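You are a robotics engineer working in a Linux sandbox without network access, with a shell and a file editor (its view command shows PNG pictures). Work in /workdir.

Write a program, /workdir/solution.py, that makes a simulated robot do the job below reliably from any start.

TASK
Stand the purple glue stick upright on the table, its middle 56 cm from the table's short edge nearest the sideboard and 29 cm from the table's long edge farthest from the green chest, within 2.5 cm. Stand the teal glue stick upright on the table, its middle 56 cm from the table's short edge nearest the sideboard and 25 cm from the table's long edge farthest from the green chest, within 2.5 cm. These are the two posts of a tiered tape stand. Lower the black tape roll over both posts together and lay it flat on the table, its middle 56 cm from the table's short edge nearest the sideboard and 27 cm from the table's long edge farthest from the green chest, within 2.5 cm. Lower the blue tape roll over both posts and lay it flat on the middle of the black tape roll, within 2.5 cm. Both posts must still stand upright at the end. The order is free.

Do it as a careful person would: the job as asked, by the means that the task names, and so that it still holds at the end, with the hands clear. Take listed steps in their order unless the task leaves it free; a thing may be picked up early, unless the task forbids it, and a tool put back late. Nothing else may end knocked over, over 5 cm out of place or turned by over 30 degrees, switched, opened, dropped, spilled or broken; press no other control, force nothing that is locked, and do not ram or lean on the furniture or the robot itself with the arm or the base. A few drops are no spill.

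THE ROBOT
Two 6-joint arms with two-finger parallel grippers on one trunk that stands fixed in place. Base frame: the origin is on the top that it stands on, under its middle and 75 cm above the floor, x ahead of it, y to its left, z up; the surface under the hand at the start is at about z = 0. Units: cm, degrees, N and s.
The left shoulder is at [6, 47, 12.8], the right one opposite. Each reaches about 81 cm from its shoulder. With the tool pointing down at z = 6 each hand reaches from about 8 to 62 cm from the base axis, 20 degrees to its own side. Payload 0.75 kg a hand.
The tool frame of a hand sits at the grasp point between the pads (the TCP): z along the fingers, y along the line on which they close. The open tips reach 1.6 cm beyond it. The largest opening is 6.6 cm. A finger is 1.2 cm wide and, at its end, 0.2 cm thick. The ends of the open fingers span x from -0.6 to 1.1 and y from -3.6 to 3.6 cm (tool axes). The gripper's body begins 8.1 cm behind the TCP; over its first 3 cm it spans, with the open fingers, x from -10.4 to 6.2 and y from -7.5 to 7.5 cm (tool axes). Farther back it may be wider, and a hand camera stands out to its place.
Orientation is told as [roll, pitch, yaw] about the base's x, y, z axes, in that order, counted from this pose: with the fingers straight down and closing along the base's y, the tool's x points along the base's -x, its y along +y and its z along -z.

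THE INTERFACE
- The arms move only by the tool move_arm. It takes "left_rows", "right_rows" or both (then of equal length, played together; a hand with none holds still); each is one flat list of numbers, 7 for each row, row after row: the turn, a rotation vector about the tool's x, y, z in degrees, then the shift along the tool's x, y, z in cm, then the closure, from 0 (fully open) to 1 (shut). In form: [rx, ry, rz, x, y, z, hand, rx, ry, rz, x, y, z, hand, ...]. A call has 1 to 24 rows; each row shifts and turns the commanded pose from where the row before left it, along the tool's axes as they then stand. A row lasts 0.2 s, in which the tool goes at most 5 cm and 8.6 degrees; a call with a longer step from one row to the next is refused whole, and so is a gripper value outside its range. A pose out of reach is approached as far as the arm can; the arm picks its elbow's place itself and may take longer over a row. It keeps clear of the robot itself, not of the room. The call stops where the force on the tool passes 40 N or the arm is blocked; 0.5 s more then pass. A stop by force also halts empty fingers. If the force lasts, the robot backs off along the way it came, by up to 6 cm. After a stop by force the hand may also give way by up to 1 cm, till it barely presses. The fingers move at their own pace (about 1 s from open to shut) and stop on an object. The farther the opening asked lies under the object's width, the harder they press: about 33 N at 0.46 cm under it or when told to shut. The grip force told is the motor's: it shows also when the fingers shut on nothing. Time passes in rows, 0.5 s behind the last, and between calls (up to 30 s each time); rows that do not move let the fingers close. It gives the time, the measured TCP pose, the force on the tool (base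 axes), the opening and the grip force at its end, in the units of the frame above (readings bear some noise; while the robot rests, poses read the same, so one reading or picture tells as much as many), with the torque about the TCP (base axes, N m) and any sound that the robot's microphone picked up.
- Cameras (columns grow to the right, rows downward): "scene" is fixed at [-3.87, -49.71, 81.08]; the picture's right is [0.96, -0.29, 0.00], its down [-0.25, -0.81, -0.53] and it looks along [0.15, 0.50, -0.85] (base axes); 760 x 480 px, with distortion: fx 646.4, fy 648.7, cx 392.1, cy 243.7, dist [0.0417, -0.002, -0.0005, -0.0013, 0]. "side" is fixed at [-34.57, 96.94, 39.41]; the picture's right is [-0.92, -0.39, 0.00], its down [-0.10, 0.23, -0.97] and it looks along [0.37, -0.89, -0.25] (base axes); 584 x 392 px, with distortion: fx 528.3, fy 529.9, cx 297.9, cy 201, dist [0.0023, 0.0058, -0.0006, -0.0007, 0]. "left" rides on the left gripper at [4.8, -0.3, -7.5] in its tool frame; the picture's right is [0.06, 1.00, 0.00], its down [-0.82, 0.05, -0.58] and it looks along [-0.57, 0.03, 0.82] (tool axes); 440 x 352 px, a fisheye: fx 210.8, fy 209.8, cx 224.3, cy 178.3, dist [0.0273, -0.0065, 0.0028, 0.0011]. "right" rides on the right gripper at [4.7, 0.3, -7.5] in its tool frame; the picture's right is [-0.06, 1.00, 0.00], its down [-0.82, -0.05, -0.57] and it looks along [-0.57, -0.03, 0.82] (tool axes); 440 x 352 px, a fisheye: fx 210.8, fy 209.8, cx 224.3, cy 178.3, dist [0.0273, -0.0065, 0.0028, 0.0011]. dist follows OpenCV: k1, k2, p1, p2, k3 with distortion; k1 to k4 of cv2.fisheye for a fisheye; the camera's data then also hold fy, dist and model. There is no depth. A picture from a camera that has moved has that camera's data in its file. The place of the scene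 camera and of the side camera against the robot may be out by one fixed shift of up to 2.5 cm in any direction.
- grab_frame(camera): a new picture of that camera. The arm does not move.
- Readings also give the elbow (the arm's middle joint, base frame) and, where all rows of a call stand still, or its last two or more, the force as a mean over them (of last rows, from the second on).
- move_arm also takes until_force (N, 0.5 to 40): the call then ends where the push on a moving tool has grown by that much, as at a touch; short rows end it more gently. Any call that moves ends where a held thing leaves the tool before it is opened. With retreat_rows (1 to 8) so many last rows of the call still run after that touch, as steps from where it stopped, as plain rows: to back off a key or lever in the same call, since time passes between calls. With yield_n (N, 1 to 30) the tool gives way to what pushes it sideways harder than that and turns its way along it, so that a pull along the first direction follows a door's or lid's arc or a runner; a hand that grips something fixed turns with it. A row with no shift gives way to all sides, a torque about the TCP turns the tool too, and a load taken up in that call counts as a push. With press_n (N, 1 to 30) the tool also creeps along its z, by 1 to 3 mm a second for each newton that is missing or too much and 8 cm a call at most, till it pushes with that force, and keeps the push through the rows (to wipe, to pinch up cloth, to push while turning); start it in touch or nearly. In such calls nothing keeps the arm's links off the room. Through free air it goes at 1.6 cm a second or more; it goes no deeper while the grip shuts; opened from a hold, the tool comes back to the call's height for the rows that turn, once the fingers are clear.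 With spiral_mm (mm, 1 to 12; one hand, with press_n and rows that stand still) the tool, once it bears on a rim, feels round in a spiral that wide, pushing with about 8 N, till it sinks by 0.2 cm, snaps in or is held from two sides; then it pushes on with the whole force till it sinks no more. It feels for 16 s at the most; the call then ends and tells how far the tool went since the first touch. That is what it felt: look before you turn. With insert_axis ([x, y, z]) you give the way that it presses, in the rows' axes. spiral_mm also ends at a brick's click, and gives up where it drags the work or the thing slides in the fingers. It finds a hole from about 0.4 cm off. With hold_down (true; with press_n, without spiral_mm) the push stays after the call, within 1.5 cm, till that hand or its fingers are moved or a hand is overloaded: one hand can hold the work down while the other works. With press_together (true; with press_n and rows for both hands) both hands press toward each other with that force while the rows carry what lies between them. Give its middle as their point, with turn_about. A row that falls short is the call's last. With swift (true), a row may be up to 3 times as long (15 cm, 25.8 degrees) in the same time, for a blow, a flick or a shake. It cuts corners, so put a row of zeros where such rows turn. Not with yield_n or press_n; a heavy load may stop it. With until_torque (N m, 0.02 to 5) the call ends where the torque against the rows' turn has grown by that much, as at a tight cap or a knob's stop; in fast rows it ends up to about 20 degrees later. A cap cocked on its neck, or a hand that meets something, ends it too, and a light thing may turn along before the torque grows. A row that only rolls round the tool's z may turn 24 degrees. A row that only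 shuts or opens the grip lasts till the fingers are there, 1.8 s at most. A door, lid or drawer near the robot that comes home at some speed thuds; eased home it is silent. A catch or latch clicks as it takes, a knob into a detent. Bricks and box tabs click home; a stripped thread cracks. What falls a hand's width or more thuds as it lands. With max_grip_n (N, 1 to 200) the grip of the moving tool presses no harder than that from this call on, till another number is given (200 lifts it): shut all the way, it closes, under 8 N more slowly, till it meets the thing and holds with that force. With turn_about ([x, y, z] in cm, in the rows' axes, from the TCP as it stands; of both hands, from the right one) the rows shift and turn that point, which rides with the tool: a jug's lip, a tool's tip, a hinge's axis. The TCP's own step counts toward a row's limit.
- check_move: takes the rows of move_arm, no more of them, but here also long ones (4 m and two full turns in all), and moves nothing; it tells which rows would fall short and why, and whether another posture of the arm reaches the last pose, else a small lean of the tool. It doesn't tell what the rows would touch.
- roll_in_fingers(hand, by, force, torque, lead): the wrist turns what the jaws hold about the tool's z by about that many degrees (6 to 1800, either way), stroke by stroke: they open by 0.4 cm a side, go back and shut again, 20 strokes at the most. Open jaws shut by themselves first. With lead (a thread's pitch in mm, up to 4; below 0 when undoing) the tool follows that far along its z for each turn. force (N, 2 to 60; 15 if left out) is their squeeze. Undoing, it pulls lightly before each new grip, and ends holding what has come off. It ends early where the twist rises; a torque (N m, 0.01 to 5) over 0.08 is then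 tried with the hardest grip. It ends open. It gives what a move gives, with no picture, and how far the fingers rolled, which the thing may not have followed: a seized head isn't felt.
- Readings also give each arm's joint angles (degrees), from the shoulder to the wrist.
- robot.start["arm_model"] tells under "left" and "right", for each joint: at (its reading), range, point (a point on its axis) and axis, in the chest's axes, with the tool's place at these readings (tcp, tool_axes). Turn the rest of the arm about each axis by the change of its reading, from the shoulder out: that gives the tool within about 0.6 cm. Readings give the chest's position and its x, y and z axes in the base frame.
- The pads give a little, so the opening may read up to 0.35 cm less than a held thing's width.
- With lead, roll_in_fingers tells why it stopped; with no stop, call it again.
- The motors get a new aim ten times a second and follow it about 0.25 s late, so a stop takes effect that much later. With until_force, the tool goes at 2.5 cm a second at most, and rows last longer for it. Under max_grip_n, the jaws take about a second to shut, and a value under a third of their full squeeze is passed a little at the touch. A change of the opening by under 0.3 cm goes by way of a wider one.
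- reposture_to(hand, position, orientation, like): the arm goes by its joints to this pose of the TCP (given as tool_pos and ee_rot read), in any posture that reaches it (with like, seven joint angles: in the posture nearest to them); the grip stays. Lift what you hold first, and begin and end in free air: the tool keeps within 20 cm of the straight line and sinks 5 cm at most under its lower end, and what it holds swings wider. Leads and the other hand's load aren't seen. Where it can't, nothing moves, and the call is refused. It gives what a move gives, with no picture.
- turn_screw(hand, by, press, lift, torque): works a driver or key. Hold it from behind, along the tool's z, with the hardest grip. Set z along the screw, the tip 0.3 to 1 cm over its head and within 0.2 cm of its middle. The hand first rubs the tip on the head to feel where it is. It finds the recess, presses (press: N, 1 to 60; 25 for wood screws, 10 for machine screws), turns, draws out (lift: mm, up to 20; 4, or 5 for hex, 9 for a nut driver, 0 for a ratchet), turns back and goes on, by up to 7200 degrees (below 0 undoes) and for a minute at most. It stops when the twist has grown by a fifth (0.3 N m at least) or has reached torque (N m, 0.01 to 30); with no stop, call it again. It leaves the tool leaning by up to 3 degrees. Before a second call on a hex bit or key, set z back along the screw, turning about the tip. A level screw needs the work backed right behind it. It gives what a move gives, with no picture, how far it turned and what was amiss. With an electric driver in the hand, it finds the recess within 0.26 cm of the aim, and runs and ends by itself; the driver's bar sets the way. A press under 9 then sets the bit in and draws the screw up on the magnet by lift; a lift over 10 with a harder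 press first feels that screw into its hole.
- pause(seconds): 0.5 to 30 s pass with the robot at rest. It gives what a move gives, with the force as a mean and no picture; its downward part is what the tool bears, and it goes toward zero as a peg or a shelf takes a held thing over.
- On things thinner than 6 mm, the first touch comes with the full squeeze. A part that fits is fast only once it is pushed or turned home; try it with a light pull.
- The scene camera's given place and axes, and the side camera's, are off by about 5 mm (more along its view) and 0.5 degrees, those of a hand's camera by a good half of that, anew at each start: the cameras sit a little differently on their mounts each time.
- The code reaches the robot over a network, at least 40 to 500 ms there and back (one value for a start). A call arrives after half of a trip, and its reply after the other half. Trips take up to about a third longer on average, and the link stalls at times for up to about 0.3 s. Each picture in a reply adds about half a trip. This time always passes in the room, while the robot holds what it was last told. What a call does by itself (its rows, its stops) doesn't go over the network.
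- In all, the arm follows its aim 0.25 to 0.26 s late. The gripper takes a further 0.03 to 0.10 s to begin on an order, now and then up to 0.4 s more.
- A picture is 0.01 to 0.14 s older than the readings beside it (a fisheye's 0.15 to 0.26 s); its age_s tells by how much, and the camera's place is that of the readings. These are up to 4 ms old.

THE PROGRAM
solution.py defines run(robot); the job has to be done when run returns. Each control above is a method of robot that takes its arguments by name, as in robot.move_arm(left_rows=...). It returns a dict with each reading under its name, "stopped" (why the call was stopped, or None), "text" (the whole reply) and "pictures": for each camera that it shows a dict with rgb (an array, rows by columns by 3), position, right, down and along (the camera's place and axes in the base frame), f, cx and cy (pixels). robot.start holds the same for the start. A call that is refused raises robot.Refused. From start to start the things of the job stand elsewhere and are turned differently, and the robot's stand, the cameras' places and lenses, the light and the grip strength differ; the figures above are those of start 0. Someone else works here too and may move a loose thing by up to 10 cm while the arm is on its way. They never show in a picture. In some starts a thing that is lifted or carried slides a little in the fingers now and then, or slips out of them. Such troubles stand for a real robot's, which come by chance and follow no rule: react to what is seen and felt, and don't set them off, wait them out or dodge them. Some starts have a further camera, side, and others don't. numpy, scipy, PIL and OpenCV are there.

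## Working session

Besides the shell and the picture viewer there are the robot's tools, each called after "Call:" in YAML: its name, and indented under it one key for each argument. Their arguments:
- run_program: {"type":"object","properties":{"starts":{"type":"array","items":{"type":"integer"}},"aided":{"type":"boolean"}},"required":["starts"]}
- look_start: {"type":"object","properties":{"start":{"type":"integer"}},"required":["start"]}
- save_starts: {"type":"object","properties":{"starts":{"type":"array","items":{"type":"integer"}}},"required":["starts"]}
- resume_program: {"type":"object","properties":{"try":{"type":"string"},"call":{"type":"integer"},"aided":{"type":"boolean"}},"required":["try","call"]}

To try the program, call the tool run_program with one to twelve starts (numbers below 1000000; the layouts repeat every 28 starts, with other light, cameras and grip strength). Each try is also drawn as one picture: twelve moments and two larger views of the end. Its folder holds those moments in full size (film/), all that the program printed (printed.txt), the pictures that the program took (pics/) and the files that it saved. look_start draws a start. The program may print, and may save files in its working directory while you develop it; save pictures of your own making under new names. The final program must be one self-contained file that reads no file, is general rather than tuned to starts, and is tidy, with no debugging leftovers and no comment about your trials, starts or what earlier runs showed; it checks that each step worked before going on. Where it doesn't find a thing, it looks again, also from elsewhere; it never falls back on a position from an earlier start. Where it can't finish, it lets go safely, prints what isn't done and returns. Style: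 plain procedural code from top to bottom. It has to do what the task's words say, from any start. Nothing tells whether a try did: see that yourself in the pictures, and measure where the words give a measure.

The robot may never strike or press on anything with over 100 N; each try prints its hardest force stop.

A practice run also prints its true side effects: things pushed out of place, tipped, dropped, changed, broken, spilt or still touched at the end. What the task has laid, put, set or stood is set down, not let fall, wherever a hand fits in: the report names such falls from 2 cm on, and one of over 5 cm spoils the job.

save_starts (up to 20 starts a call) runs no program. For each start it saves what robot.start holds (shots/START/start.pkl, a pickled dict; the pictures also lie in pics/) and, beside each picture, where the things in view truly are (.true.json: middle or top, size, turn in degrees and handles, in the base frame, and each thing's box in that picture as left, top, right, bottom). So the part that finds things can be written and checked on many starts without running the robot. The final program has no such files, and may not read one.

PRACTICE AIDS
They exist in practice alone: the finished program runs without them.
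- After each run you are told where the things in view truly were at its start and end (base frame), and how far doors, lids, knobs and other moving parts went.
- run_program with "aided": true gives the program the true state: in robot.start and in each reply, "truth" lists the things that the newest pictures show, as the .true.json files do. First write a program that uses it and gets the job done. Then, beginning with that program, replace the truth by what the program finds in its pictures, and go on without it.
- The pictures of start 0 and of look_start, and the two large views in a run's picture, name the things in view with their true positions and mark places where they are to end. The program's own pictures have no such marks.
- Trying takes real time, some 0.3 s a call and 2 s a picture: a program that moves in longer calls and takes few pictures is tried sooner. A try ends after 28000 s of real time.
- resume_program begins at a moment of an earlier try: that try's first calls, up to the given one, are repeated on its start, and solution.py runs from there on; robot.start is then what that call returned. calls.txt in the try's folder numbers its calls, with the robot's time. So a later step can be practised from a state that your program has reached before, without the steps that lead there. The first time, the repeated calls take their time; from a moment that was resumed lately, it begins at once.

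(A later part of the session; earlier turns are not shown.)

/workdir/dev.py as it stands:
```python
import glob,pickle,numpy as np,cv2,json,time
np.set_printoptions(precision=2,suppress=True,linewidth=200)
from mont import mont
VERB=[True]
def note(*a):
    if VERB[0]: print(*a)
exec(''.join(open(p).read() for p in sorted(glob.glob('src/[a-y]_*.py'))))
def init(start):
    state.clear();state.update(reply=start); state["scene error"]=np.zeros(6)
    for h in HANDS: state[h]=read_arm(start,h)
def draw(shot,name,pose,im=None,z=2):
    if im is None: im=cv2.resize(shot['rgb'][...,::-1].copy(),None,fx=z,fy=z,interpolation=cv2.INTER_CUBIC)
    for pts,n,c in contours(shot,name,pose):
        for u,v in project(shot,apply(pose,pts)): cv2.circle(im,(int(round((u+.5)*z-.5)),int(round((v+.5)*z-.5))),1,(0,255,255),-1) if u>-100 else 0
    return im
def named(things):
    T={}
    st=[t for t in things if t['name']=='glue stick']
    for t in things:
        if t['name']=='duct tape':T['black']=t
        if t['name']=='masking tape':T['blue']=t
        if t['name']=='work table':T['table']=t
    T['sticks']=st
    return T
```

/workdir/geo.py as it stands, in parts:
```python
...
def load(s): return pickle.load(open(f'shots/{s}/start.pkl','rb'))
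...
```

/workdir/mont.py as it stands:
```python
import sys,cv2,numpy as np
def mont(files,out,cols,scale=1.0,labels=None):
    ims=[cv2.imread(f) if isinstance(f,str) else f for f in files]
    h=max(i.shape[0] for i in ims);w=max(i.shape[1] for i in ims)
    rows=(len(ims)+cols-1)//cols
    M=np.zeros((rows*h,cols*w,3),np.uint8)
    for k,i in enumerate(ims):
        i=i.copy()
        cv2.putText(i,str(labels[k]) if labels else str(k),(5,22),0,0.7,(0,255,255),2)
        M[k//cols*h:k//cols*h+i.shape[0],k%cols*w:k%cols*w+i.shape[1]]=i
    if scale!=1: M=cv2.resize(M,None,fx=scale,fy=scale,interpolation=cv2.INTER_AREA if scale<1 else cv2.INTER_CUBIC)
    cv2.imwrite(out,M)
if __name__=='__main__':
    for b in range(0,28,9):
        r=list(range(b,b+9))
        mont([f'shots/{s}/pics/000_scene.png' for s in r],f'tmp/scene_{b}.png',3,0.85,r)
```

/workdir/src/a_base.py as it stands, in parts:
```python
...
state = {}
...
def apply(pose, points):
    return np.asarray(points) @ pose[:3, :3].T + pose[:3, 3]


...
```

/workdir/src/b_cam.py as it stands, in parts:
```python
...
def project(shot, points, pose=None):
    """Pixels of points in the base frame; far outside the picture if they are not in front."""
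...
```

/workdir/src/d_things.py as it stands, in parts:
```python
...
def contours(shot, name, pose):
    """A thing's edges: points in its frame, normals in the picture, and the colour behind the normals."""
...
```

```bash
cd /workdir
grep -v "  down\|  up " runs/007_start0/notes.txt | cut -c1-210 | head -120
```

```text
[3 t=6.4]     truth [('glue', [27.4, -10.5, 4.9], 0), ('glue', [17.5, 2.4, 4.9], 0), ('duct', [12.7, -27.5, 2.4], 0), ('mask', [2.7, 17.8, 1.3], 0)]
[5 t=8.9]     truth [('glue', [27.4, -10.5, 4.9], 0), ('glue', [17.5, 2.4, 4.9], 0), ('duct', [12.7, -27.5, 2.4], 0), ('mask', [2.7, 17.8, 1.3], 0)]
[7 t=11.1]     truth [('glue', [27.4, -10.5, 4.9], 0), ('glue', [17.5, 2.4, 4.9], 0), ('duct', [12.7, -27.5, 2.4], 0), ('mask', [2.7, 17.8, 1.3], 0)]
[9 t=12.7]     truth [('glue', [27.4, -10.5, 4.9], 0), ('glue', [17.5, 2.4, 4.9], 0), ('duct', [12.7, -27.5, 2.4], 0), ('mask', [2.7, 17.8, 1.3], 0)]
[11 t=15.5]     truth [('glue', [27.4, -10.5, 4.9], 0), ('glue', [17.5, 2.4, 4.9], 0), ('duct', [12.7, -27.5, 2.4], 0), ('mask', [2.7, 17.8, 1.3], 0)]
[13 t=20.5]     truth [('glue', [27.4, -10.5, 4.9], 0), ('glue', [17.5, 2.4, 4.9], 0), ('duct', [12.7, -27.5, 2.4], 0), ('mask', [2.7, 17.8, 1.3], 0)]
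[15 t=24.3]     truth [('glue', [27.4, -10.5, 4.9], 0), ('glue', [17.5, 2.4, 4.9], 0), ('duct', [12.7, -27.5, 2.4], 0), ('mask', [2.7, 17.8, 1.3], 0)]
[18 t=28.4]     truth [('glue', [27.4, -10.5, 4.9], 0), ('glue', [17.5, 2.4, 4.9], 0), ('duct', [12.7, -27.5, 2.4], 0), ('mask', [2.7, 17.8, 1.3], 0)]
[20 t=33.2]     truth [('glue', [27.4, -10.5, 4.9], 0), ('glue', [17.5, 2.4, 4.9], 0), ('duct', [12.7, -27.5, 2.4], 0), ('mask', [2.7, 17.8, 1.3], 0)]
[22 t=36.4]     truth [('glue', [27.4, -10.5, 4.9], 0), ('glue', [17.5, 2.4, 4.9], 0), ('duct', [12.7, -27.5, 2.4], 0), ('mask', [2.7, 17.8, 1.3], 0)]
[24 t=39.6]     truth [('glue', [27.4, -10.5, 4.9], 0), ('glue', [17.5, 2.4, 4.9], 0), ('duct', [12.7, -27.5, 2.4], 0), ('mask', [2.7, 17.8, 1.3], 0)]
[25 t=44.6] calibrate 40 [123, 159, 178, 145, 162, 32, 123, 91, 183, 134] 9
[25 t=44.6] calibrate 8 [150, 191, 214, 195, 183, 22, 158, 126, 213, 161] 10
[25 t=44.6] calibrate 4 [152, 198, 216, 199, 188, 39, 162, 131, 215, 171] 10
[25 t=44.6] corner [22, 10] 18.45
[25 t=44.6] corner [ -9.9  -61.87   0.  ]
[25 t=44.6] purple [ 27.01 -10.61   0.  ] 0.81 0.73
[25 t=44.6] teal [17.14  2.29  0.  ] 0.84 0.7
[25 t=44.6] black [ 12.16 -27.46   0.  ] 0.6 0.86
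[25 t=44.6] blue [ 2.41 17.7   0.  ] 1. 0.88
[25 t=44.6] ==== teal [15.1  -6.68  0.  ]
[25 t=44.6] plan teal right 0 0.3
[29 t=80.9]     truth [('glue', [27.4, -10.5, 4.9], 0), ('glue', [17.5, 2.4, 4.9], 0), ('duct', [12.7, -27.5, 2.4], 0), ('mask', [2.7, 17.8, 1.3], 0)]
[29 t=80.9] look right 159 drift [-0.13  0.01  0.03  0.14  0.06 -0.09] at [17.13  2.39 14.78]
[29 t=80.9] see teal [17.23  2.26  0.  ] 0.72 0.72
[32 t=83.4]     truth [('glue', [27.4, -10.5, 4.9], 0), ('glue', [17.5, 2.4, 4.9], 0), ('duct', [12.7, -27.5, 2.4], 0), ('mask', [2.7, 17.8, 1.3], 0)]
[32 t=83.4] look right 119 drift [-0.19  0.03  0.12  0.17  0.07 -0.01] at [17.12  2.33 11.89]
[32 t=83.4] see teal [17.22  2.29  0.  ] 0.71 0.69
[37 t=87.8]     truth [('glue', [27.4, -10.5, 4.9], 0), ('glue', [17.5, 2.4, 4.9], 0), ('duct', [12.7, -27.5, 2.4], 0), ('mask', [2.7, 17.8, 1.3], 0)]
[37 t=87.8] look right 65 drift [-0.23  0.03  0.06  0.21  0.05  0.03] at [17.31  2.29  7.87]
[37 t=87.8] see teal [17.22  2.28  0.  ] 0.66 0.67
[39 t=89.3]     truth [('glue', [27.4, -10.5, 4.9], 0), ('glue', [17.5, 2.3, 4.9], 1), ('duct', [12.7, -27.5, 2.4], 0), ('mask', [2.7, 17.8, 1.3], 0)]
[39 t=89.3] look right 59 drift [-0.23  0.04  0.04  0.21  0.1   0.01] at [17.27  2.16  7.48]
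[39 t=89.3] held teal [0.35 0.03 7.53] axis [-0.05 -0.01 -1.  ] world [16.91  2.17 -0.04] [ 0.05 -0.01  1.  ] 0.69 opening 2.33
[41 t=90.9]     truth [('glue', [27.4, -10.5, 4.9], 0), ('glue', [17.4, 2.0, 6.4], 1), ('duct', [12.7, -27.5, 2.4], 0), ('mask', [2.7, 17.8, 1.3], 0)]
[41 t=90.9] look right 74 drift [-0.19  0.02 -0.05  0.22  0.16 -0.02] at [17.24  1.97  8.94]
[41 t=90.9] held teal [ 0.27 -0.05  7.47] axis [-0.03 -0.   -1.  ] world [16.89  1.71  1.47] [0.04 0.02 1.  ] 0.76 opening 2.33
[45 t=96.0]     truth [('glue', [27.4, -10.5, 4.9], 0), ('glue', [15.5, -6.7, 17.9], 2), ('duct', [12.7, -27.5, 2.4], 0), ('mask', [2.7, 17.8, 1.3], 0)]
[45 t=96.0] look right 156 drift [-0.01  0.1  -0.04  0.07  0.18 -0.13] at [15.24 -6.65 20.42]
[45 t=96.0] held teal [ 0.3  -0.01  7.42] axis [-0.03 -0.01 -1.  ] world [15.17 -6.68 12.99] [ 0.   -0.01  1.  ] 0.85 opening 2.33
[48 t=98.4]     truth [('glue', [27.4, -10.5, 4.9], 0), ('glue', [15.3, -6.6, 16.2], 3), ('duct', [12.7, -27.5, 2.4], 0), ('mask', [2.7, 17.8, 1.3], 0)]
[48 t=98.4] look right 148 drift [-0.04  0.06  0.09  0.19  0.05 -0.02] at [15.   -6.65 18.89]
[48 t=98.4] held teal [0.32 0.02 7.51] axis [-0.03 -0.01 -1.  ] world [15.01 -6.6  11.38] [-0.01 -0.02  1.  ] 0.83 opening 2.33
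[54 t=104.2]     truth [('glue', [27.4, -10.5, 4.9], 0), ('glue', [15.4, -6.6, 9.9], 2), ('duct', [12.7, -27.5, 2.4], 0), ('mask', [2.7, 17.8, 1.3], 0)]
[54 t=104.2] look right 91 drift [-0.14  0.08  0.11  0.21  0.07  0.05] at [15.07 -6.66 12.57]
[54 t=104.2] held teal [ 0.3  -0.02  7.53] axis [-0.04 -0.01 -1.  ] world [15.   -6.73  5.03] [ 0.01 -0.    1.  ] 0.85 opening 2.33
[58 t=107.7]     truth [('glue', [27.4, -10.5, 4.9], 0), ('glue', [15.3, -6.6, 5.8], 2), ('duct', [12.7, -27.5, 2.4], 0), ('mask', [2.7, 17.8, 1.3], 0)]
[58 t=107.7] look right 52 drift [-0.18  0.09  0.11  0.17  0.16  0.13] at [14.96 -6.6   8.47]
[58 t=107.7] held teal [-0.18 -0.27  7.35] axis [ 0.05  0.04 -1.  ] world [15.42 -6.95  1.14] [-0.09  0.05  1.  ] 0.66 opening 2.33
[63 t=112.0]     truth [('glue', [27.4, -10.5, 4.9], 0), ('glue', [15.4, -6.5, 4.9], 2), ('duct', [12.7, -27.5, 2.4], 0), ('mask', [2.7, 17.8, 1.3], 0)]
[63 t=112.0] look right 45 drift [-0.17  0.05  0.09  0.15  0.11  0.13] at [15.27 -6.67  7.51]
[63 t=112.0] held teal [ 0.28 -0.22  7.44] axis [-0.03  0.03 -1.  ] world [14.66 -6.5   0.09] [ 0.07 -0.02  1.  ] 0.9 opening 2.31
[65 t=113.4]     truth [('glue', [27.4, -10.5, 4.9], 0), ('glue', [15.3, -6.4, 4.9], 0), ('duct', [12.7, -27.5, 2.4], 0), ('mask', [2.7, 17.8, 1.3], 0)]
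[65 t=113.4] look right 46 drift [-0.2   0.08  0.08  0.14  0.15  0.11] at [15.22 -6.71  7.28]
[72 t=120.7]     truth [('glue', [27.4, -10.5, 4.9], 0), ('glue', [15.3, -6.4, 4.9], 0), ('duct', [12.7, -27.5, 2.4], 0), ('mask', [2.7, 17.8, 1.3], 0)]
[72 t=120.7] look right 160 drift [-0.03  0.09  0.04  0.15  0.14 -0.  ] at [15.4  -6.67 17.32]
[72 t=120.7] see teal [14.91 -6.4   0.  ] 0.75 0.74
[72 t=120.7] ==== purple [18.1  -6.67  0.  ]
[72 t=120.7] plan purple right 0 0.
[76 t=124.8]     truth [('glue', [27.4, -10.5, 4.9], 0), ('glue', [15.3, -6.4, 4.9], 0), ('duct', [12.7, -27.5, 2.4], 0), ('mask', [2.7, 17.8, 1.3], 0)]
[76 t=124.8] look right 146 drift [-0.16  0.14  0.08  0.28  0.06  0.01] at [ 26.94 -10.54  15.  ]
[76 t=124.8] see purple [ 26.97 -10.61   0.  ] 0.75 0.67
[80 t=128.4]     truth [('glue', [27.4, -10.5, 4.9], 0), ('glue', [15.3, -6.4, 4.9], 0), ('duct', [12.7, -27.5, 2.4], 0), ('mask', [2.7, 17.8, 1.3], 0)]
[80 t=128.4] look right 109 drift [-0.13  0.09 -0.05  0.01  0.05  0.07] at [ 27.   -10.72  11.76]
[80 t=128.4] see purple [ 27.  -10.6   0. ] 0.73 0.69
[85 t=132.7]     truth [('glue', [27.4, -10.5, 4.9], 0), ('glue', [15.3, -6.4, 4.9], 0), ('duct', [12.7, -27.5, 2.4], 0), ('mask', [2.7, 17.8, 1.3], 0)]
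[85 t=132.7] look right 55 drift [-0.17  0.1  -0.07  0.12  0.09  0.15] at [ 27.   -10.62   7.8 ]
[85 t=132.7] see purple [ 27.01 -10.6    0.  ] 0.72 0.67
[87 t=134.3]     truth [('glue', [27.4, -10.5, 4.8], 0), ('glue', [15.3, -6.4, 4.9], 0), ('duct', [12.7, -27.5, 2.4], 0), ('mask', [2.7, 17.8, 1.3], 0)]
[87 t=134.3] look right 60 drift [-0.16  0.1  -0.08  0.1   0.13  0.13] at [ 27.01 -10.6    7.76]
[87 t=134.3] held purple [ 0.26 -0.    7.79] axis [-0.04 -0.01 -1.  ] world [ 26.78 -10.58  -0.03] [ 0.04 -0.01  1.  ] 0.63 opening 2.31
[89 t=136.2]     truth [('glue', [27.1, -11.1, 6.0], 3), ('glue', [15.3, -6.4, 4.9], 0), ('duct', [12.7, -27.5, 2.4], 0), ('mask', [2.7, 17.8, 1.3], 0)]
[89 t=136.2] look right 72 drift [-0.18  0.08 -0.15  0.09  0.09  0.09] at [ 26.72 -11.07   8.76]
[89 t=136.2] held purple [0.21 0.02 7.78] axis [-0.04 -0.01 -1.  ] world [ 26.37 -11.35   0.99] [0.06 0.03 1.  ] 0.69 opening 2.31
[93 t=141.0]     truth [('glue', [18.4, -6.6, 18.2], 3), ('glue', [15.3, -6.4, 4.9], 0), ('duct', [12.7, -27.5, 2.4], 0), ('mask', [2.7, 17.8, 1.3], 0)]
[93 t=141.0] look right 159 drift [ 0.01  0.11  0.    0.21  0.07 -0.09] at [17.99 -6.53 21.02]
[93 t=141.0] held purple [ 0.25 -0.05  7.8 ] axis [-0.04 -0.01 -1.  ] world [18.17 -6.63 13.22] [-0.01 -0.    1.  ] 0.88 opening 2.31
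[93 t=141.0] see teal [14.83 -6.4   0.  ] 0.75 0.62
[96 t=143.6]     truth [('glue', [18.3, -6.6, 16.2], 2), ('glue', [15.3, -6.4, 4.9], 0), ('duct', [12.7, -27.5, 2.4], 0), ('mask', [2.7, 17.8, 1.3], 0)]
[96 t=143.6] look right 148 drift [-0.06  0.1   0.07  0.18  0.03 -0.04] at [17.9  -6.61 19.15]
[96 t=143.6] held purple [ 0.23 -0.02  7.82] axis [-0.04 -0.01 -1.  ] world [17.98 -6.62 11.33] [-0.   -0.01  1.  ] 0.8 opening 2.31
[96 t=143.6] see teal [14.83 -6.39  0.  ] 0.75 0.65
[102 t=149.5]     truth [('glue', [18.3, -6.6, 9.5], 1), ('glue', [15.3, -6.4, 4.9], 0), ('duct', [12.7, -27.5, 2.4], 0), ('mask', [2.7, 17.8, 1.3], 0)]
[102 t=149.5] look right 93 drift [-0.12  0.12  0.25  0.53  0.03  0.05] at [17.87 -6.58 12.86]
[102 t=149.5] held purple [ 0.52 -0.04  8.16] axis [-0.09 -0.01 -1.  ] world [17.62 -6.62  4.69] [ 0.06 -0.01  1.  ] 0.65 opening 2.31
[102 t=149.5] see teal [14.88 -6.4   0.  ] 0.75 0.54
[106 t=153.1]     truth [('glue', [18.3, -6.6, 5.9], 5), ('glue', [15.3, -6.4, 4.9], 0), ('duct', [12.7, -27.5, 2.4], 0), ('mask', [2.7, 17.8, 1.3], 0)]
[106 t=153.1] look right 51 drift [-0.18  0.08  0.07  0.32  0.05  0.13] at [17.77 -6.59  8.96]
[106 t=153.1] held purple [-0.87 -1.82  8.88] axis [-0.04  0.19 -0.98] world [19.43 -8.5   0.22] [-0.05  0.2   0.98] 0.29 opening 2.31
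[108 t=155.1]     truth [('glue', [17.5, -6.1, 5.0], 10), ('glue', [15.0, -6.4, 4.9], 3), ('duct', [12.7, -27.5, 2.4], 0), ('mask', [2.7, 17.8, 1.3], 0)]
[108 t=155.1] look right 45 drift [-0.21  0.09  0.05  0.13  0.02  0.17] at [17.09 -6.66  8.  ]
[108 t=155.1] held purple [-1.61 -3.16  9.35] axis [-0.06  0.36 -0.93] world [19.14 -8.17 -1.67] [0.02 0.19 0.98] 0.21 opening 2.31
[110 t=156.5]     truth [('glue', [17.9, -5.7, 4.9], 6), ('glue', [15.3, -6.4, 4.9], 0), ('duct', [12.7, -27.5, 2.4], 0), ('mask', [2.7, 17.8, 1.3], 0)]
[110 t=156.5] look right 41 drift [-0.25  0.08  0.09  0.22 -0.05  0.13] at [16.89 -6.75  7.88]
[117 t=163.1]     truth [('glue', [17.7, -5.2, 4.9], 0), ('glue', [15.3, -6.4, 4.9], 0), ('duct', [12.7, -27.5, 2.4], 0), ('mask', [2.7, 17.8, 1.3], 0)]
[117 t=163.1] look right 168 drift [-0.07  0.11 -0.03  0.23  0.17 -0.01] at [17.06 -6.76 17.78]
[117 t=163.1] see purple [17.27 -7.48  0.  ] 0. 0.1
[117 t=163.1] ==== black [16.09 -5.94  0.  ]
[117 t=163.1] plan black right 0 0.
[122 t=168.3]     truth [('glue', [17.7, -5.2, 4.9], 0), ('glue', [15.3, -6.4, 4.9], 0), ('duct', [12.7, -27.5, 2.4], 0), ('mask', [2.7, 17.8, 1.3], 0)]
[122 t=168.3] look right 86 drift [0.01 0.14 0.09 0.21 0.25 0.13] at [ 12.12 -22.94  13.64]
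[122 t=168.3] see black [ 12.17 -27.47   0.  ] 0.28 0.81
[127 t=172.9]     truth [('glue', [17.7, -5.2, 4.9], 0), ('glue', [15.3, -6.4, 4.9], 0), ('duct', [3.4, -25.1, 2.4], 0), ('mask', [2.7, 17.8, 1.3], 0)]
[127 t=172.9] look right 38 drift [-0.05  0.15  0.13  0.24  0.21  0.21] at [ 12.16 -22.72   8.55]
[127 t=172.9] see black [ 11.99 -28.57  -0.  ] 0.11 0.26
[132 t=177.2]     truth [('glue', [17.7, -5.2, 4.9], 0), ('glue', [15.3, -6.4, 4.9], 0), ('duct', [3.4, -25.1, 2.4], 0), ('mask', [2.7, 17.8, 1.3], 0)]
[132 t=177.2] look right 17 drift [-0.11  0.16  0.11  0.23  0.16  0.26] at [ 11.95 -23.79   4.37]
[132 t=177.2] see black [ 11.69 -29.21   0.  ] 0.1 0.27
[134 t=179.0]     truth [('glue', [17.7, -5.2, 4.9], 0), ('glue', [15.3, -6.4, 4.9], 0), ('duct', [3.4, -25.1, 2.4], 0), ('mask', [2.7, 17.8, 1.3], 0)]
[134 t=179.0] look right 16 drift [-0.14  0.15  0.1   0.19  0.14  0.15] at [ 11.89 -23.83   4.33]
[134 t=179.0] held black [ 0.47 -5.85  4.52] axis [-0.07  0.16 -0.98] world [ 11.44 -29.68  -0.18] [0.07 0.16 0.98] 0.33 opening 0.
[136 t=180.9]     truth [('glue', [17.7, -5.2, 4.9], 0), ('glue', [15.3, -6.4, 4.9], 0), ('duct', [3.4, -25.1, 2.4], 0), ('mask', [2.7, 17.8, 1.3], 0)]
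[136 t=180.9] look right 26 drift [-0.1   0.12  0.01  0.16  0.12  0.13] at [ 11.73 -24.39   6.27]
[136 t=180.9] held black [ 0.66 -4.47  4.56] axis [-0.12 -0.06 -0.99] world [ 11.03 -29.01   1.87] [ 0.13 -0.02  0.99] 0.26 opening 0.
[140 t=186.3]     truth [('glue', [17.7, -5.2, 4.9], 0), ('glue', [15.3, -6.4, 4.9], 0), ('duct', [3.4, -25.1, 2.4], 0), ('mask', [2.7, 17.8, 1.3], 0)]
[140 t=186.3] look right 166 drift [-0.06  0.06  0.06  0.27  0.11 -0.11] at [16.34 -1.1  17.64]
[140 t=186.3] held black [ 1.82 -3.58  4.35] axis [-0.32 -0.16 -0.93] world [15.03 -4.9  13.29] [ 0.2  -0.11  0.97] 0.45 opening 0.
[140 t=186.3] see purple [17.36 -5.37 -0.  ] 0.22 0.57
[140 t=186.3] see teal [14.92 -6.55 -0.  ] 0.77 0.75
[143 t=189.4]     truth [('glue', [17.7, -5.2, 4.9], 0), ('glue', [15.3, -6.4, 4.9], 0), ('duct', [3.4, -25.1, 2.4], 0), ('mask', [2.7, 17.8, 1.3], 0)]
```

View /workdir/runs/007_start0/film.png

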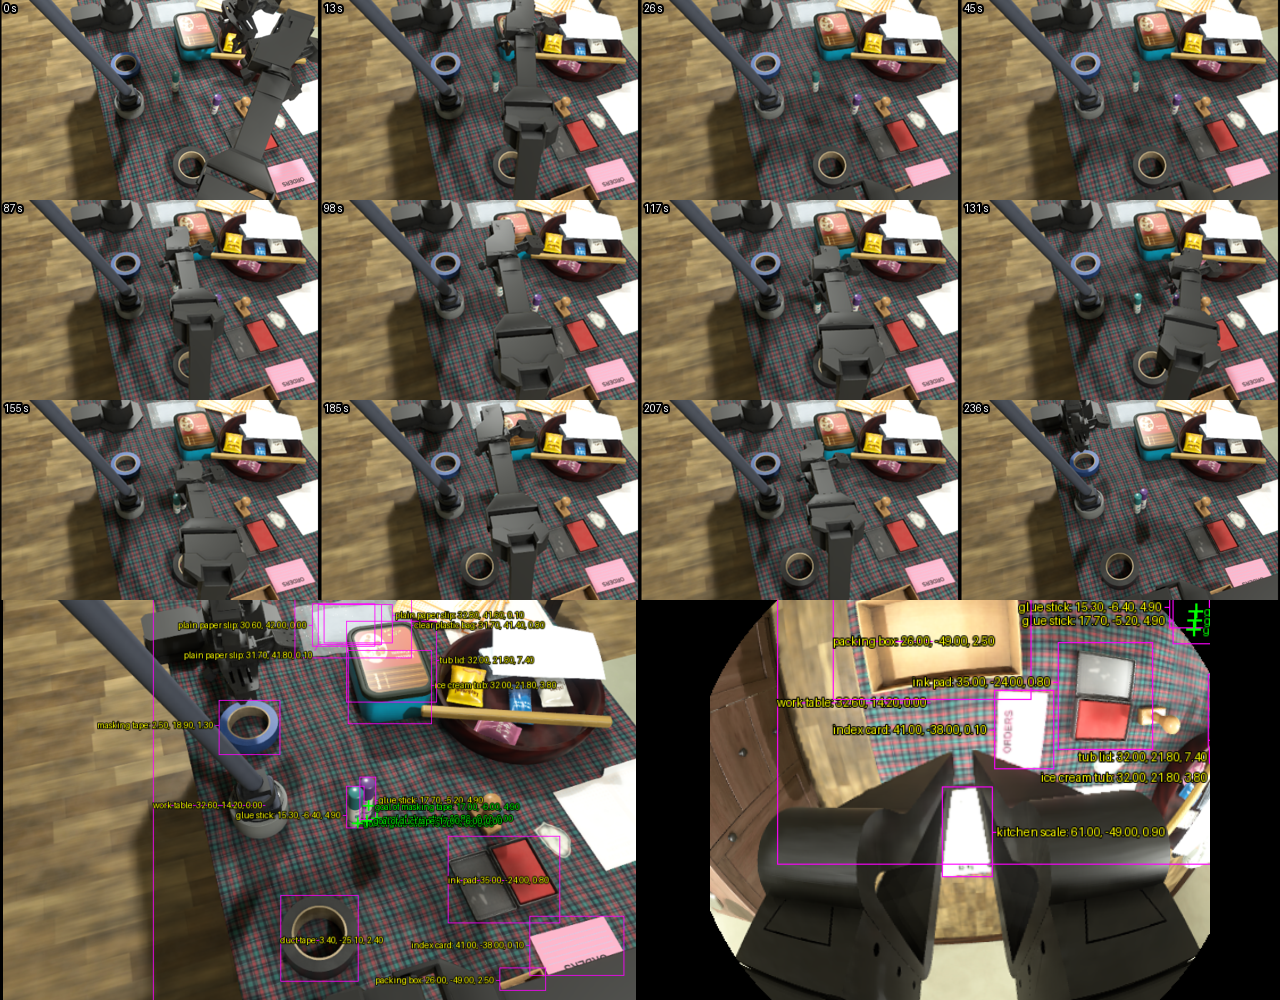

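```bash
cd /workdir && cat >> dev.py <<'E'
def loadrun(d):
    L=pickle.load(open(f'runs/{d}/log.pkl','rb'));init(L['start'])
    if L.get('cal'): state.update(L['cal'])
    return L
def overlay(shot,z=1):
    im=cv2.resize(shot['rgb'][...,::-1].copy(),None,fx=z,fy=z,interpolation=cv2.INTER_CUBIC)
    for n,P in shot.get('fits',[]):
        for pts,_,c in contours(shot,n,P):
            for u,v in project(shot,apply(P,pts)):
                u,v=int(round((u+.5)*z-.5)),int(round((v+.5)*z-.5))
                if 0<=u<im.shape[1] and 0<=v<im.shape[0]: im[v:v+1+(z>1),u:u+1+(z>1)]=(0,255,255)
    return im
E
python3 - <<'E'
from dev import *
L=loadrun('007_start0');K=L['keep'][11:]
print(len(K))
idx=[0,2,3,8,9,11,12,14,17,19,20,21]
mont([overlay(K[i],2)[60:560,190:690] for i in idx],'tmp/a.png',4,0.8,idx)
E
grep -v "  down\|  up \|truth" runs/007_start0/notes.txt | cut -c1-170 | sed -n '/==== blue/,$p' | head -20; grep "mask" runs/007_start0/notes.txt | tail -5 | cut -c1-200
```

```text
41
[166 t=211.5] ==== blue [16.09 -5.94  4.8 ]
[166 t=211.5] plan blue left 0 0.06
[172 t=222.8] look left 59 drift [-0.2  -0.5   0.16 -0.31 -0.09 -0.07] at [ 2.14 21.75 11.26]
[172 t=222.8] see blue [ 2.42 17.73  0.  ] 0.85 0.99
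[177 t=227.4] look left 29 drift [-0.27 -0.42  0.16 -0.24  0.01 -0.27] at [ 2.44 22.55  6.19]
[177 t=227.4] see blue [ 2.42 17.73  0.  ] 0.8 0.95
[182 t=231.7] look left 10 drift [-0.33 -0.42  0.07 -0.22  0.08 -0.29] at [ 2.37 22.45  1.96]
[182 t=231.7] see blue [ 2.45 17.74 -0.  ] 0.75 0.9
[184 t=233.4] look left 0 drift [-0.33 -0.42  0.07 -0.22  0.08 -0.29] at [ 2.32 22.5   1.95]
[184 t=233.4] held blue [ 0.24 -4.34  1.99] axis [ 0.    0.01 -1.  ] world [ 2.09 18.17 -0.05] [-0.01  0.01  1.  ] 0.97 opening 1.53
[186 t=235.2] look left 20 drift [-0.29 -0.45  0.04 -0.11  0.01 -0.24] at [ 2.39 22.97  4.28]
[186 t=235.2] held blue [ 0.14 -4.35  4.13] axis [ 0.    0.03 -1.  ] world [ 2.29 18.74  0.02] [-0.01  0.    1.  ] 0.96 opening 0.46
[187 t=235.2] STOPPED stopped in row 1 (left hand): the held thing left the tool; the commanded pose is now the measured one | time_s: 236.4; left_tool_pos: [3.33, 23.67,
[187 t=236.4] Traceback (most recent call last):
  File "solution.py", line 924, in run
    try: _run(_Rec(robot))
         ~~~~^^^^^^^^^^^^^
  File "solution.py", line 900, in run
    place(h,n,held,spot,{'teal':[],'purple':['teal']}.get(n,STICKS))
    ~~~~~^^^^^^^^^^^^^^^^^^^^^^^^^^^^^^^^^^^^^^^^^^^^^^^^^^^^^^^^^^^
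[172 t=222.8]     truth [('glue', [17.7, -5.2, 4.9], 0), ('glue', [15.3, -6.4, 4.9], 0), ('duct', [3.4, -25.1, 2.4], 0), ('mask', [2.7, 17.8, 1.3], 0)]
[177 t=227.4]     truth [('glue', [17.7, -5.2, 4.9], 0), ('glue', [15.3, -6.4, 4.9], 0), ('duct', [3.4, -25.1, 2.4], 0), ('mask', [2.7, 17.8, 1.3], 0)]
[182 t=231.7]     truth [('glue', [17.7, -5.2, 4.9], 0), ('glue', [15.3, -6.4, 4.9], 0), ('duct', [3.4, -25.1, 2.4], 0), ('mask', [2.7, 17.8, 1.3], 0)]
[184 t=233.4]     truth [('glue', [17.7, -5.2, 4.9], 0), ('glue', [15.3, -6.4, 4.9], 0), ('duct', [3.4, -25.1, 2.4], 0), ('mask', [2.3, 18.3, 1.3], 0)]
[186 t=235.2]     truth [('glue', [17.7, -5.2, 4.9], 0), ('glue', [15.3, -6.4, 4.9], 0), ('duct', [3.4, -25.1, 2.4], 0), ('mask', [2.5, 18.9, 1.3], 0)]
```

View /workdir/tmp/a.png

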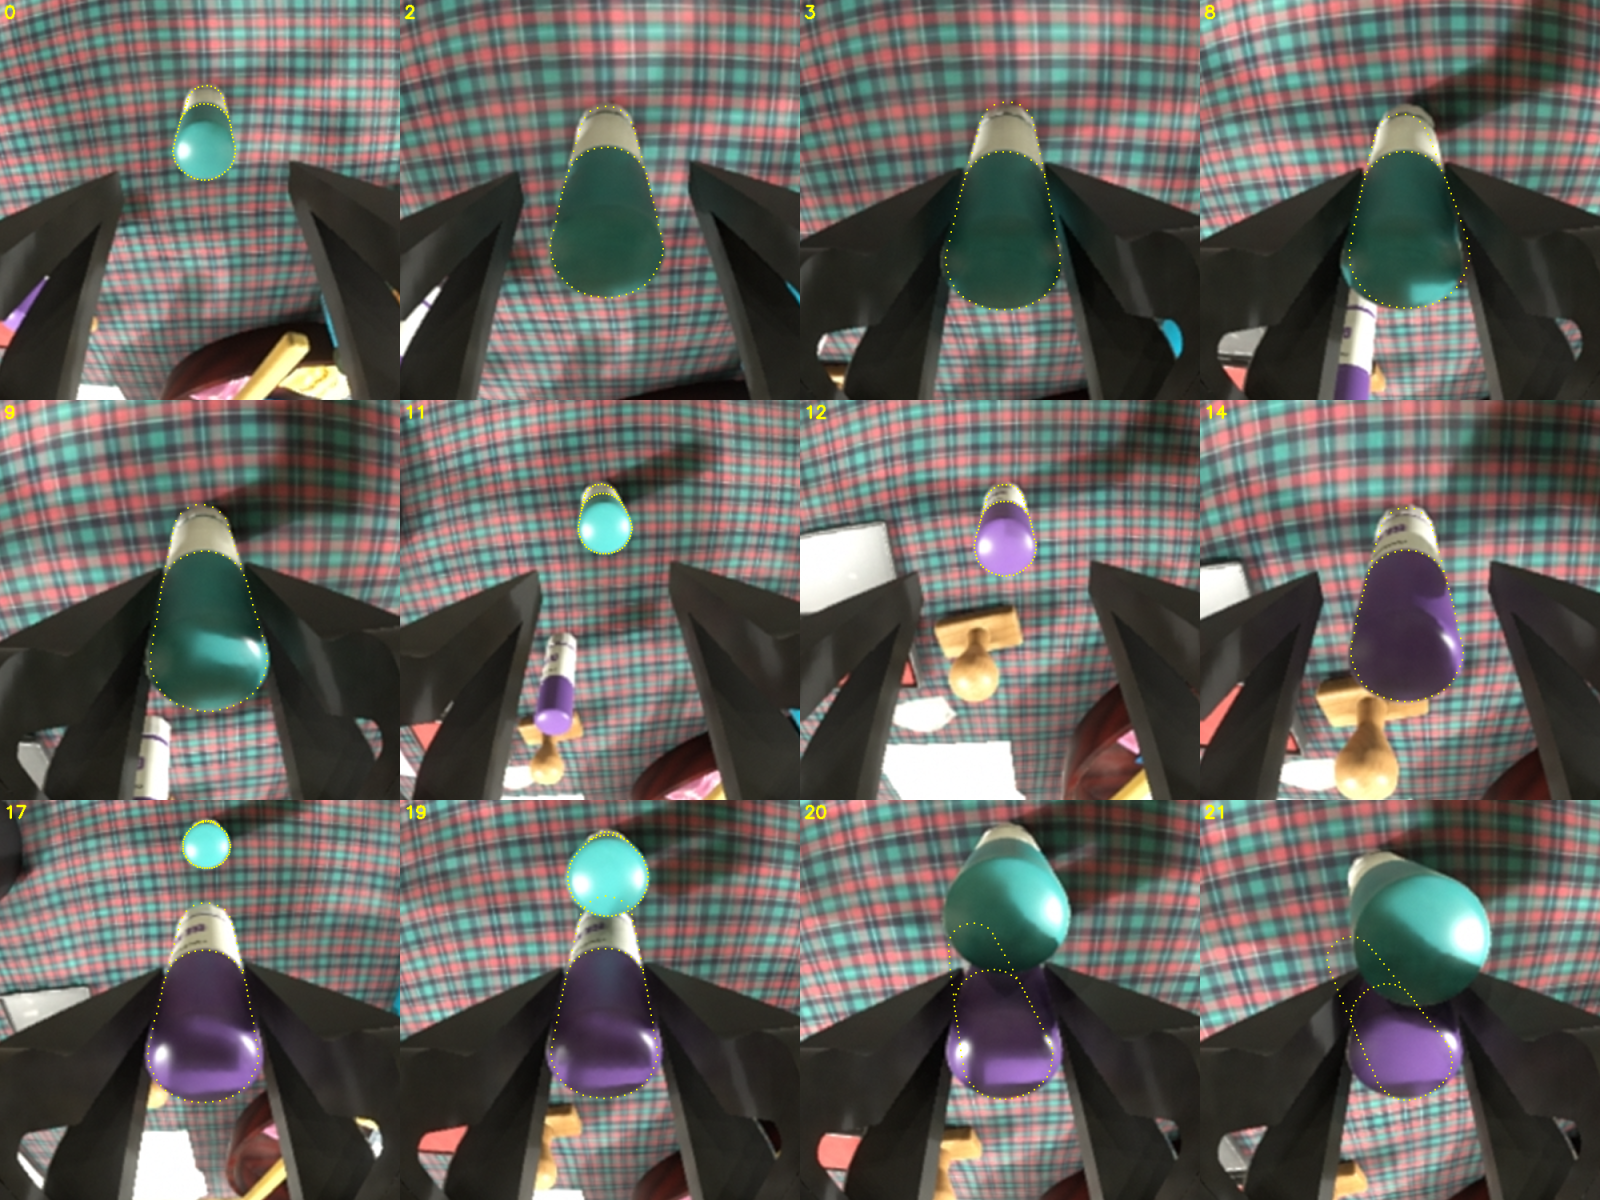

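```bash
cd /workdir && sed -n '/==== black/,$p' runs/007_start3/notes.txt | grep -v "look\|see " | sed -e "s/('glue', //g" -e 's/^\[[0-9]* t=[0-9.]*\]//' | cut -c1-150 | awk '!/down/ || NR%2==0' | head -100
python3 - <<'E'
from dev import *
L=loadrun('007_start3');K=L['keep'][11:]
print(len(K))
idx=[24,26,28,29,31,33,34,38,39,40,43,45]
mont([overlay(K[i],1) for i in idx],'tmp/a.png',4,1,idx)
E
```

```text
 ==== black [17.81 -5.92  0.  ]
 plan black right 0 0.
     truth [[19.5, -7.1, 4.9], 0), [15.3, -6.6, 4.9], 0), ('duct', [15.4, -29.9, 2.4], 0), ('mask', [14.8, 10.7, 1.3], 0)]
   down 7.89 [-0.05  0.07  0.13 -0.37 -0.34  0.02] [-1.9, 1.0, 5.2]
   down 5.3 [ 0.   -0.01 -0.    0.03 -0.12  0.08] [-0.9, 1.2, 6.2]
     truth [[19.5, -7.1, 4.9], 0), [15.3, -6.6, 4.9], 0), ('duct', [15.4, -29.9, 2.4], 0), ('mask', [14.8, 10.7, 1.3], 0)]
   down 1.29 [ 0.12 -0.01 -0.05  0.04  0.06  0.03] [0.9, 1.2, 6.2]
     truth [[19.5, -7.1, 4.9], 0), [15.3, -6.6, 4.9], 0), ('duct', [15.4, -29.9, 2.4], 0), ('mask', [14.8, 10.7, 1.3], 0)]
     truth [[19.5, -7.1, 4.9], 0), [15.3, -6.6, 4.9], 0), ('duct', [15.4, -29.9, 2.4], 0), ('mask', [14.8, 10.7, 1.3], 0)]
 held black [-0.07 -4.78  4.3 ] axis [ 0.01  0.01 -1.  ] world [ 15.82 -30.06   0.07] [-0.01  0.01  1.  ] 0.87 opening 1.74
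     truth [[19.5, -7.1, 4.9], 0), [15.3, -6.6, 4.9], 0), ('duct', [15.1, -30.4, 4.5], 2), ('mask', [14.8, 10.7, 1.3], 0)]
 held black [-0.05 -4.8   4.31] axis [ 0.  0. -1.] world [ 15.47 -30.65   2.14] [0.01 0.04 1.  ] 0.91 opening 1.74
     truth [[19.5, -7.1, 4.9], 0), [15.3, -6.6, 4.9], 0), ('duct', [17.4, -5.7, 15.1], 0), ('mask', [14.8, 10.7, 1.3], 0)]
 held black [-0.05 -4.79  4.39] axis [ 0.01  0.   -1.  ] world [17.7  -5.75 12.95] [-0.   -0.01  1.  ] 0.93 opening 1.74
   down 11. [ 0.   -0.04  0.15  0.07 -0.08 -0.12] [-0.5, 3.0, 3.6]
     truth [[19.5, -7.1, 4.9], 0), [15.3, -6.6, 4.9], 0), ('duct', [17.6, -5.9, 13.3], 0), ('mask', [14.8, 10.7, 1.3], 0)]
 held black [-0.11 -4.76  4.32] axis [ 0.01 -0.   -1.  ] world [17.81 -5.96 11.1 ] [ 0. -0.  1.] 0.91 opening 1.74
   down 8.67 [ 0.04  0.01  0.   -0.27  0.15 -0.08] [-0.4, 2.2, 4.6]
   down 6.22 [ 0.12  0.   -0.09  0.02 -0.25  0.26] [0.7, 2.6, 3.0]
     truth [[19.5, -7.1, 4.9], 0), [15.3, -6.6, 4.9], 0), ('duct', [17.5, -5.8, 7.4], 0), ('mask', [14.8, 10.7, 1.3], 0)]
 held black [-0.05 -4.78  4.33] axis [ 0.01  0.   -1.  ] world [17.78 -5.93  5.09] [0. 0. 1.] 0.91 opening 1.74
   down 3.71 [-0.09 -0.01 -0.08  0.07  0.24 -0.17] [0.1, 2.1, 3.7]
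   down 1. [ 0.16  0.13  0.18 -0.03 -0.25 -0.02] [0.7, 1.8, 3.6]
     truth [[19.5, -7.1, 4.9], 0), [15.3, -6.6, 4.9], 0), ('duct', [17.7, -5.7, 3.5], 0), ('mask', [14.8, 10.7, 1.3], 0)]
 held black [-0.06 -4.8   4.36] axis [ 0.01  0.   -1.  ] world [17.96 -5.84  1.12] [-0.  0.  1.] 0.63 opening 1.74
   down 0.35 [ 0.12 -0.06 -0.02 -0.15 -0.05 -0.16] [1.5, 1.7, 3.2]
   down -0.4 [ 0.05  0.05  0.39  0.45 -0.25  0.04] [1.6, -1.6, 8.8]
     truth [[19.5, -7.1, 4.9], 0), [15.3, -6.6, 4.9], 0), ('duct', [17.7, -5.7, 2.4], 0), ('mask', [14.8, 10.7, 1.3], 0)]
 held black [-0.1  -4.86  4.25] axis [ 0.01  0.02 -1.  ] world [17.92 -5.9   0.07] [-0.01  0.01  1.  ] 0.61 opening 1.76
     truth [[19.5, -7.1, 4.9], 0), [15.3, -6.6, 4.9], 0), ('duct', [17.7, -5.7, 2.4], 0), ('mask', [14.8, 10.7, 1.3], 0)]
   up 1 [-0.11 -0.34 -0.99 -1.    0.2   0.01]
   up 2 [-0.11 -0.25 -1.27 -1.6   0.39  0.09]
   up 3.5 [-0.12 -0.01 -0.34 -0.31  0.28  0.14]
   up 5 [-0.01 -0.01  0.03  0.09 -0.03  0.21]
   up 7 [ 0.01 -0.   -0.08  0.09 -0.14 -0.22]
   up 10 [ 0.06  0.13  0.09 -0.41  0.06 -0.19]
     truth [[19.5, -7.1, 4.9], 0), [15.3, -6.6, 4.9], 0), ('duct', [17.7, -5.7, 2.4], 0), ('mask', [14.8, 10.7, 1.3], 0)]
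 ==== blue [17.81 -5.92  4.8 ]
 plan blue left 0 0.1
     truth [[19.5, -7.1, 4.9], 0), [15.3, -6.6, 4.9], 0), ('duct', [17.7, -5.7, 2.4], 0), ('mask', [14.8, 10.7, 1.3], 0)]
   down 7.52 [-0.08  0.03  0.37  0.01  0.16  0.21] [0.5, -2.8, 6.7]
   down 5.17 [ 0.03  0.06 -0.15  0.1  -0.16 -0.25] [1.9, -2.8, 6.0]
     truth [[19.5, -7.1, 4.9], 0), [15.3, -6.6, 4.9], 0), ('duct', [17.7, -5.7, 2.4], 0), ('mask', [14.1, 20.6, 1.3], 0)]
   down 1.43 [ 0.09 -0.01  0.06  0.04  0.31  0.25] [0.7, -2.9, 6.7]
     truth [[19.5, -7.1, 4.9], 0), [15.3, -6.6, 4.9], 0), ('duct', [17.7, -5.7, 2.4], 0), ('mask', [14.1, 20.6, 1.3], 0)]
     truth [[19.5, -7.1, 4.9], 0), [15.3, -6.6, 4.9], 0), ('duct', [17.7, -5.7, 2.4], 0), ('mask', [15.6, 20.5, 1.3], 0)]
 held blue [ 1.05 -4.39  2.5 ] axis [-0.01  0.06 -1.  ] world [14.87 11.4  -0.54] [0.   0.06 1.  ] 0.12 opening 1.62
     truth [[19.5, -7.1, 4.9], 0), [15.3, -6.6, 4.9], 0), ('duct', [17.7, -5.7, 2.4], 0), ('mask', [15.4, 21.2, 3.2], 2)]
 held blue [ 0.6  -4.28  2.72] axis [-0.11  0.01 -0.99] world [15.06 12.25  0.86] [ 0.12 -0.02  0.99] 0.08 opening 1.62
     truth [[19.5, -7.1, 4.9], 0), [15.3, -6.6, 4.9], 0), ('duct', [17.7, -5.7, 2.4], 0), ('mask', [17.8, 2.8, 20.1], 6)]
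 held blue [ 0.6  -4.28  2.72] axis [-0.11  0.01 -0.99] world [17.74 -6.23 17.98] [-0.  0.  1.] 0. opening 1.62
   down 11. [-0.09 -0.13 -1.38  1.54  0.25 -0.17] [5.3, -23.8, 5.2]
     truth [[19.5, -7.1, 4.9], 0), [15.3, -6.6, 4.9], 0), ('duct', [17.7, -5.7, 2.4], 0), ('mask', [17.8, 3.0, 16.7], 6)]
 held blue [ 0.6  -4.28  2.72] axis [-0.11  0.01 -0.99] world [17.67 -5.99 14.32] [ 0.   -0.03  1.  ] 0. opening 1.62
   down 7.32 [ 0.08  0.03  0.16 -0.12 -0.03 -0.02] [4.6, -22.1, 3.2]
   down 5. [ 0.03  0.03  0.35 -0.83 -0.03  0.08] [2.8, -13.6, 2.1]
     truth [[19.5, -7.1, 4.9], 0), [15.3, -6.6, 4.9], 0), ('duct', [17.7, -5.7, 2.4], 0), ('mask', [17.9, 3.2, 12.3], 6)]
 held blue [ 0.6  -4.28  2.72] axis [-0.11  0.01 -0.99] world [17.91 -5.92 10.23] [0.   0.01 1.  ] 0. opening 1.62
   down 2.46 [ 0.01 -0.01  0.34 -0.15 -0.28 -0.03] [0.9, -3.7, 5.6]
     truth [[19.5, -7.1, 4.9], 0), [15.3, -6.6, 4.9], 0), ('duct', [17.7, -5.7, 2.4], 0), ('mask', [17.9, 3.0, 7.9], 6)]
 held blue [ 0.6  -4.28  2.72] axis [-0.11  0.01 -0.99] world [17.78 -6.05  5.71] [-0. -0.  1.] 0. opening 1.62
   down 0.47 [-0.17 -0.02 -0.06  0.03  0.15  0.09] [0.0, -3.5, 4.1]
   down -0.4 [ 0.1   0.1   0.04  0.34 -0.24  0.08] [0.2, 2.4, 3.0]
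     truth [[19.5, -7.1, 4.9], 0), [15.3, -6.6, 4.9], 0), ('duct', [17.7, -5.7, 2.4], 0), ('mask', [18.0, 3.3, 6.6], 6)]
 held blue [ 0.6  -4.28  2.72] axis [-0.11  0.01 -0.99] world [17.92 -5.81  4.41] [-0.   -0.01  1.  ] 0. opening 1.62
     truth [[19.5, -7.1, 4.9], 0), [15.3, -6.6, 4.9], 0), ('duct', [17.7, -5.7, 2.4], 0), ('mask', [17.7, 2.8, 4.4], 28)]
   up 1 [-0.03  0.22 -0.93  0.6   0.01  0.07]
   up 2 [-0.04  0.06 -0.81  1.1   0.3  -0.1 ]
   up 3.5 [-0.05  0.04 -0.32  0.61  0.27 -0.27]
   up 5 [ 0.01 -0.07 -0.23  0.21  0.15 -0.04]
   up 7 [ 0.07 -0.03  0.02 -0.09 -0.07  0.34]
   up 10 [ 0.05  0.23  0.04  0.13  0.04 -0.18]
47
```

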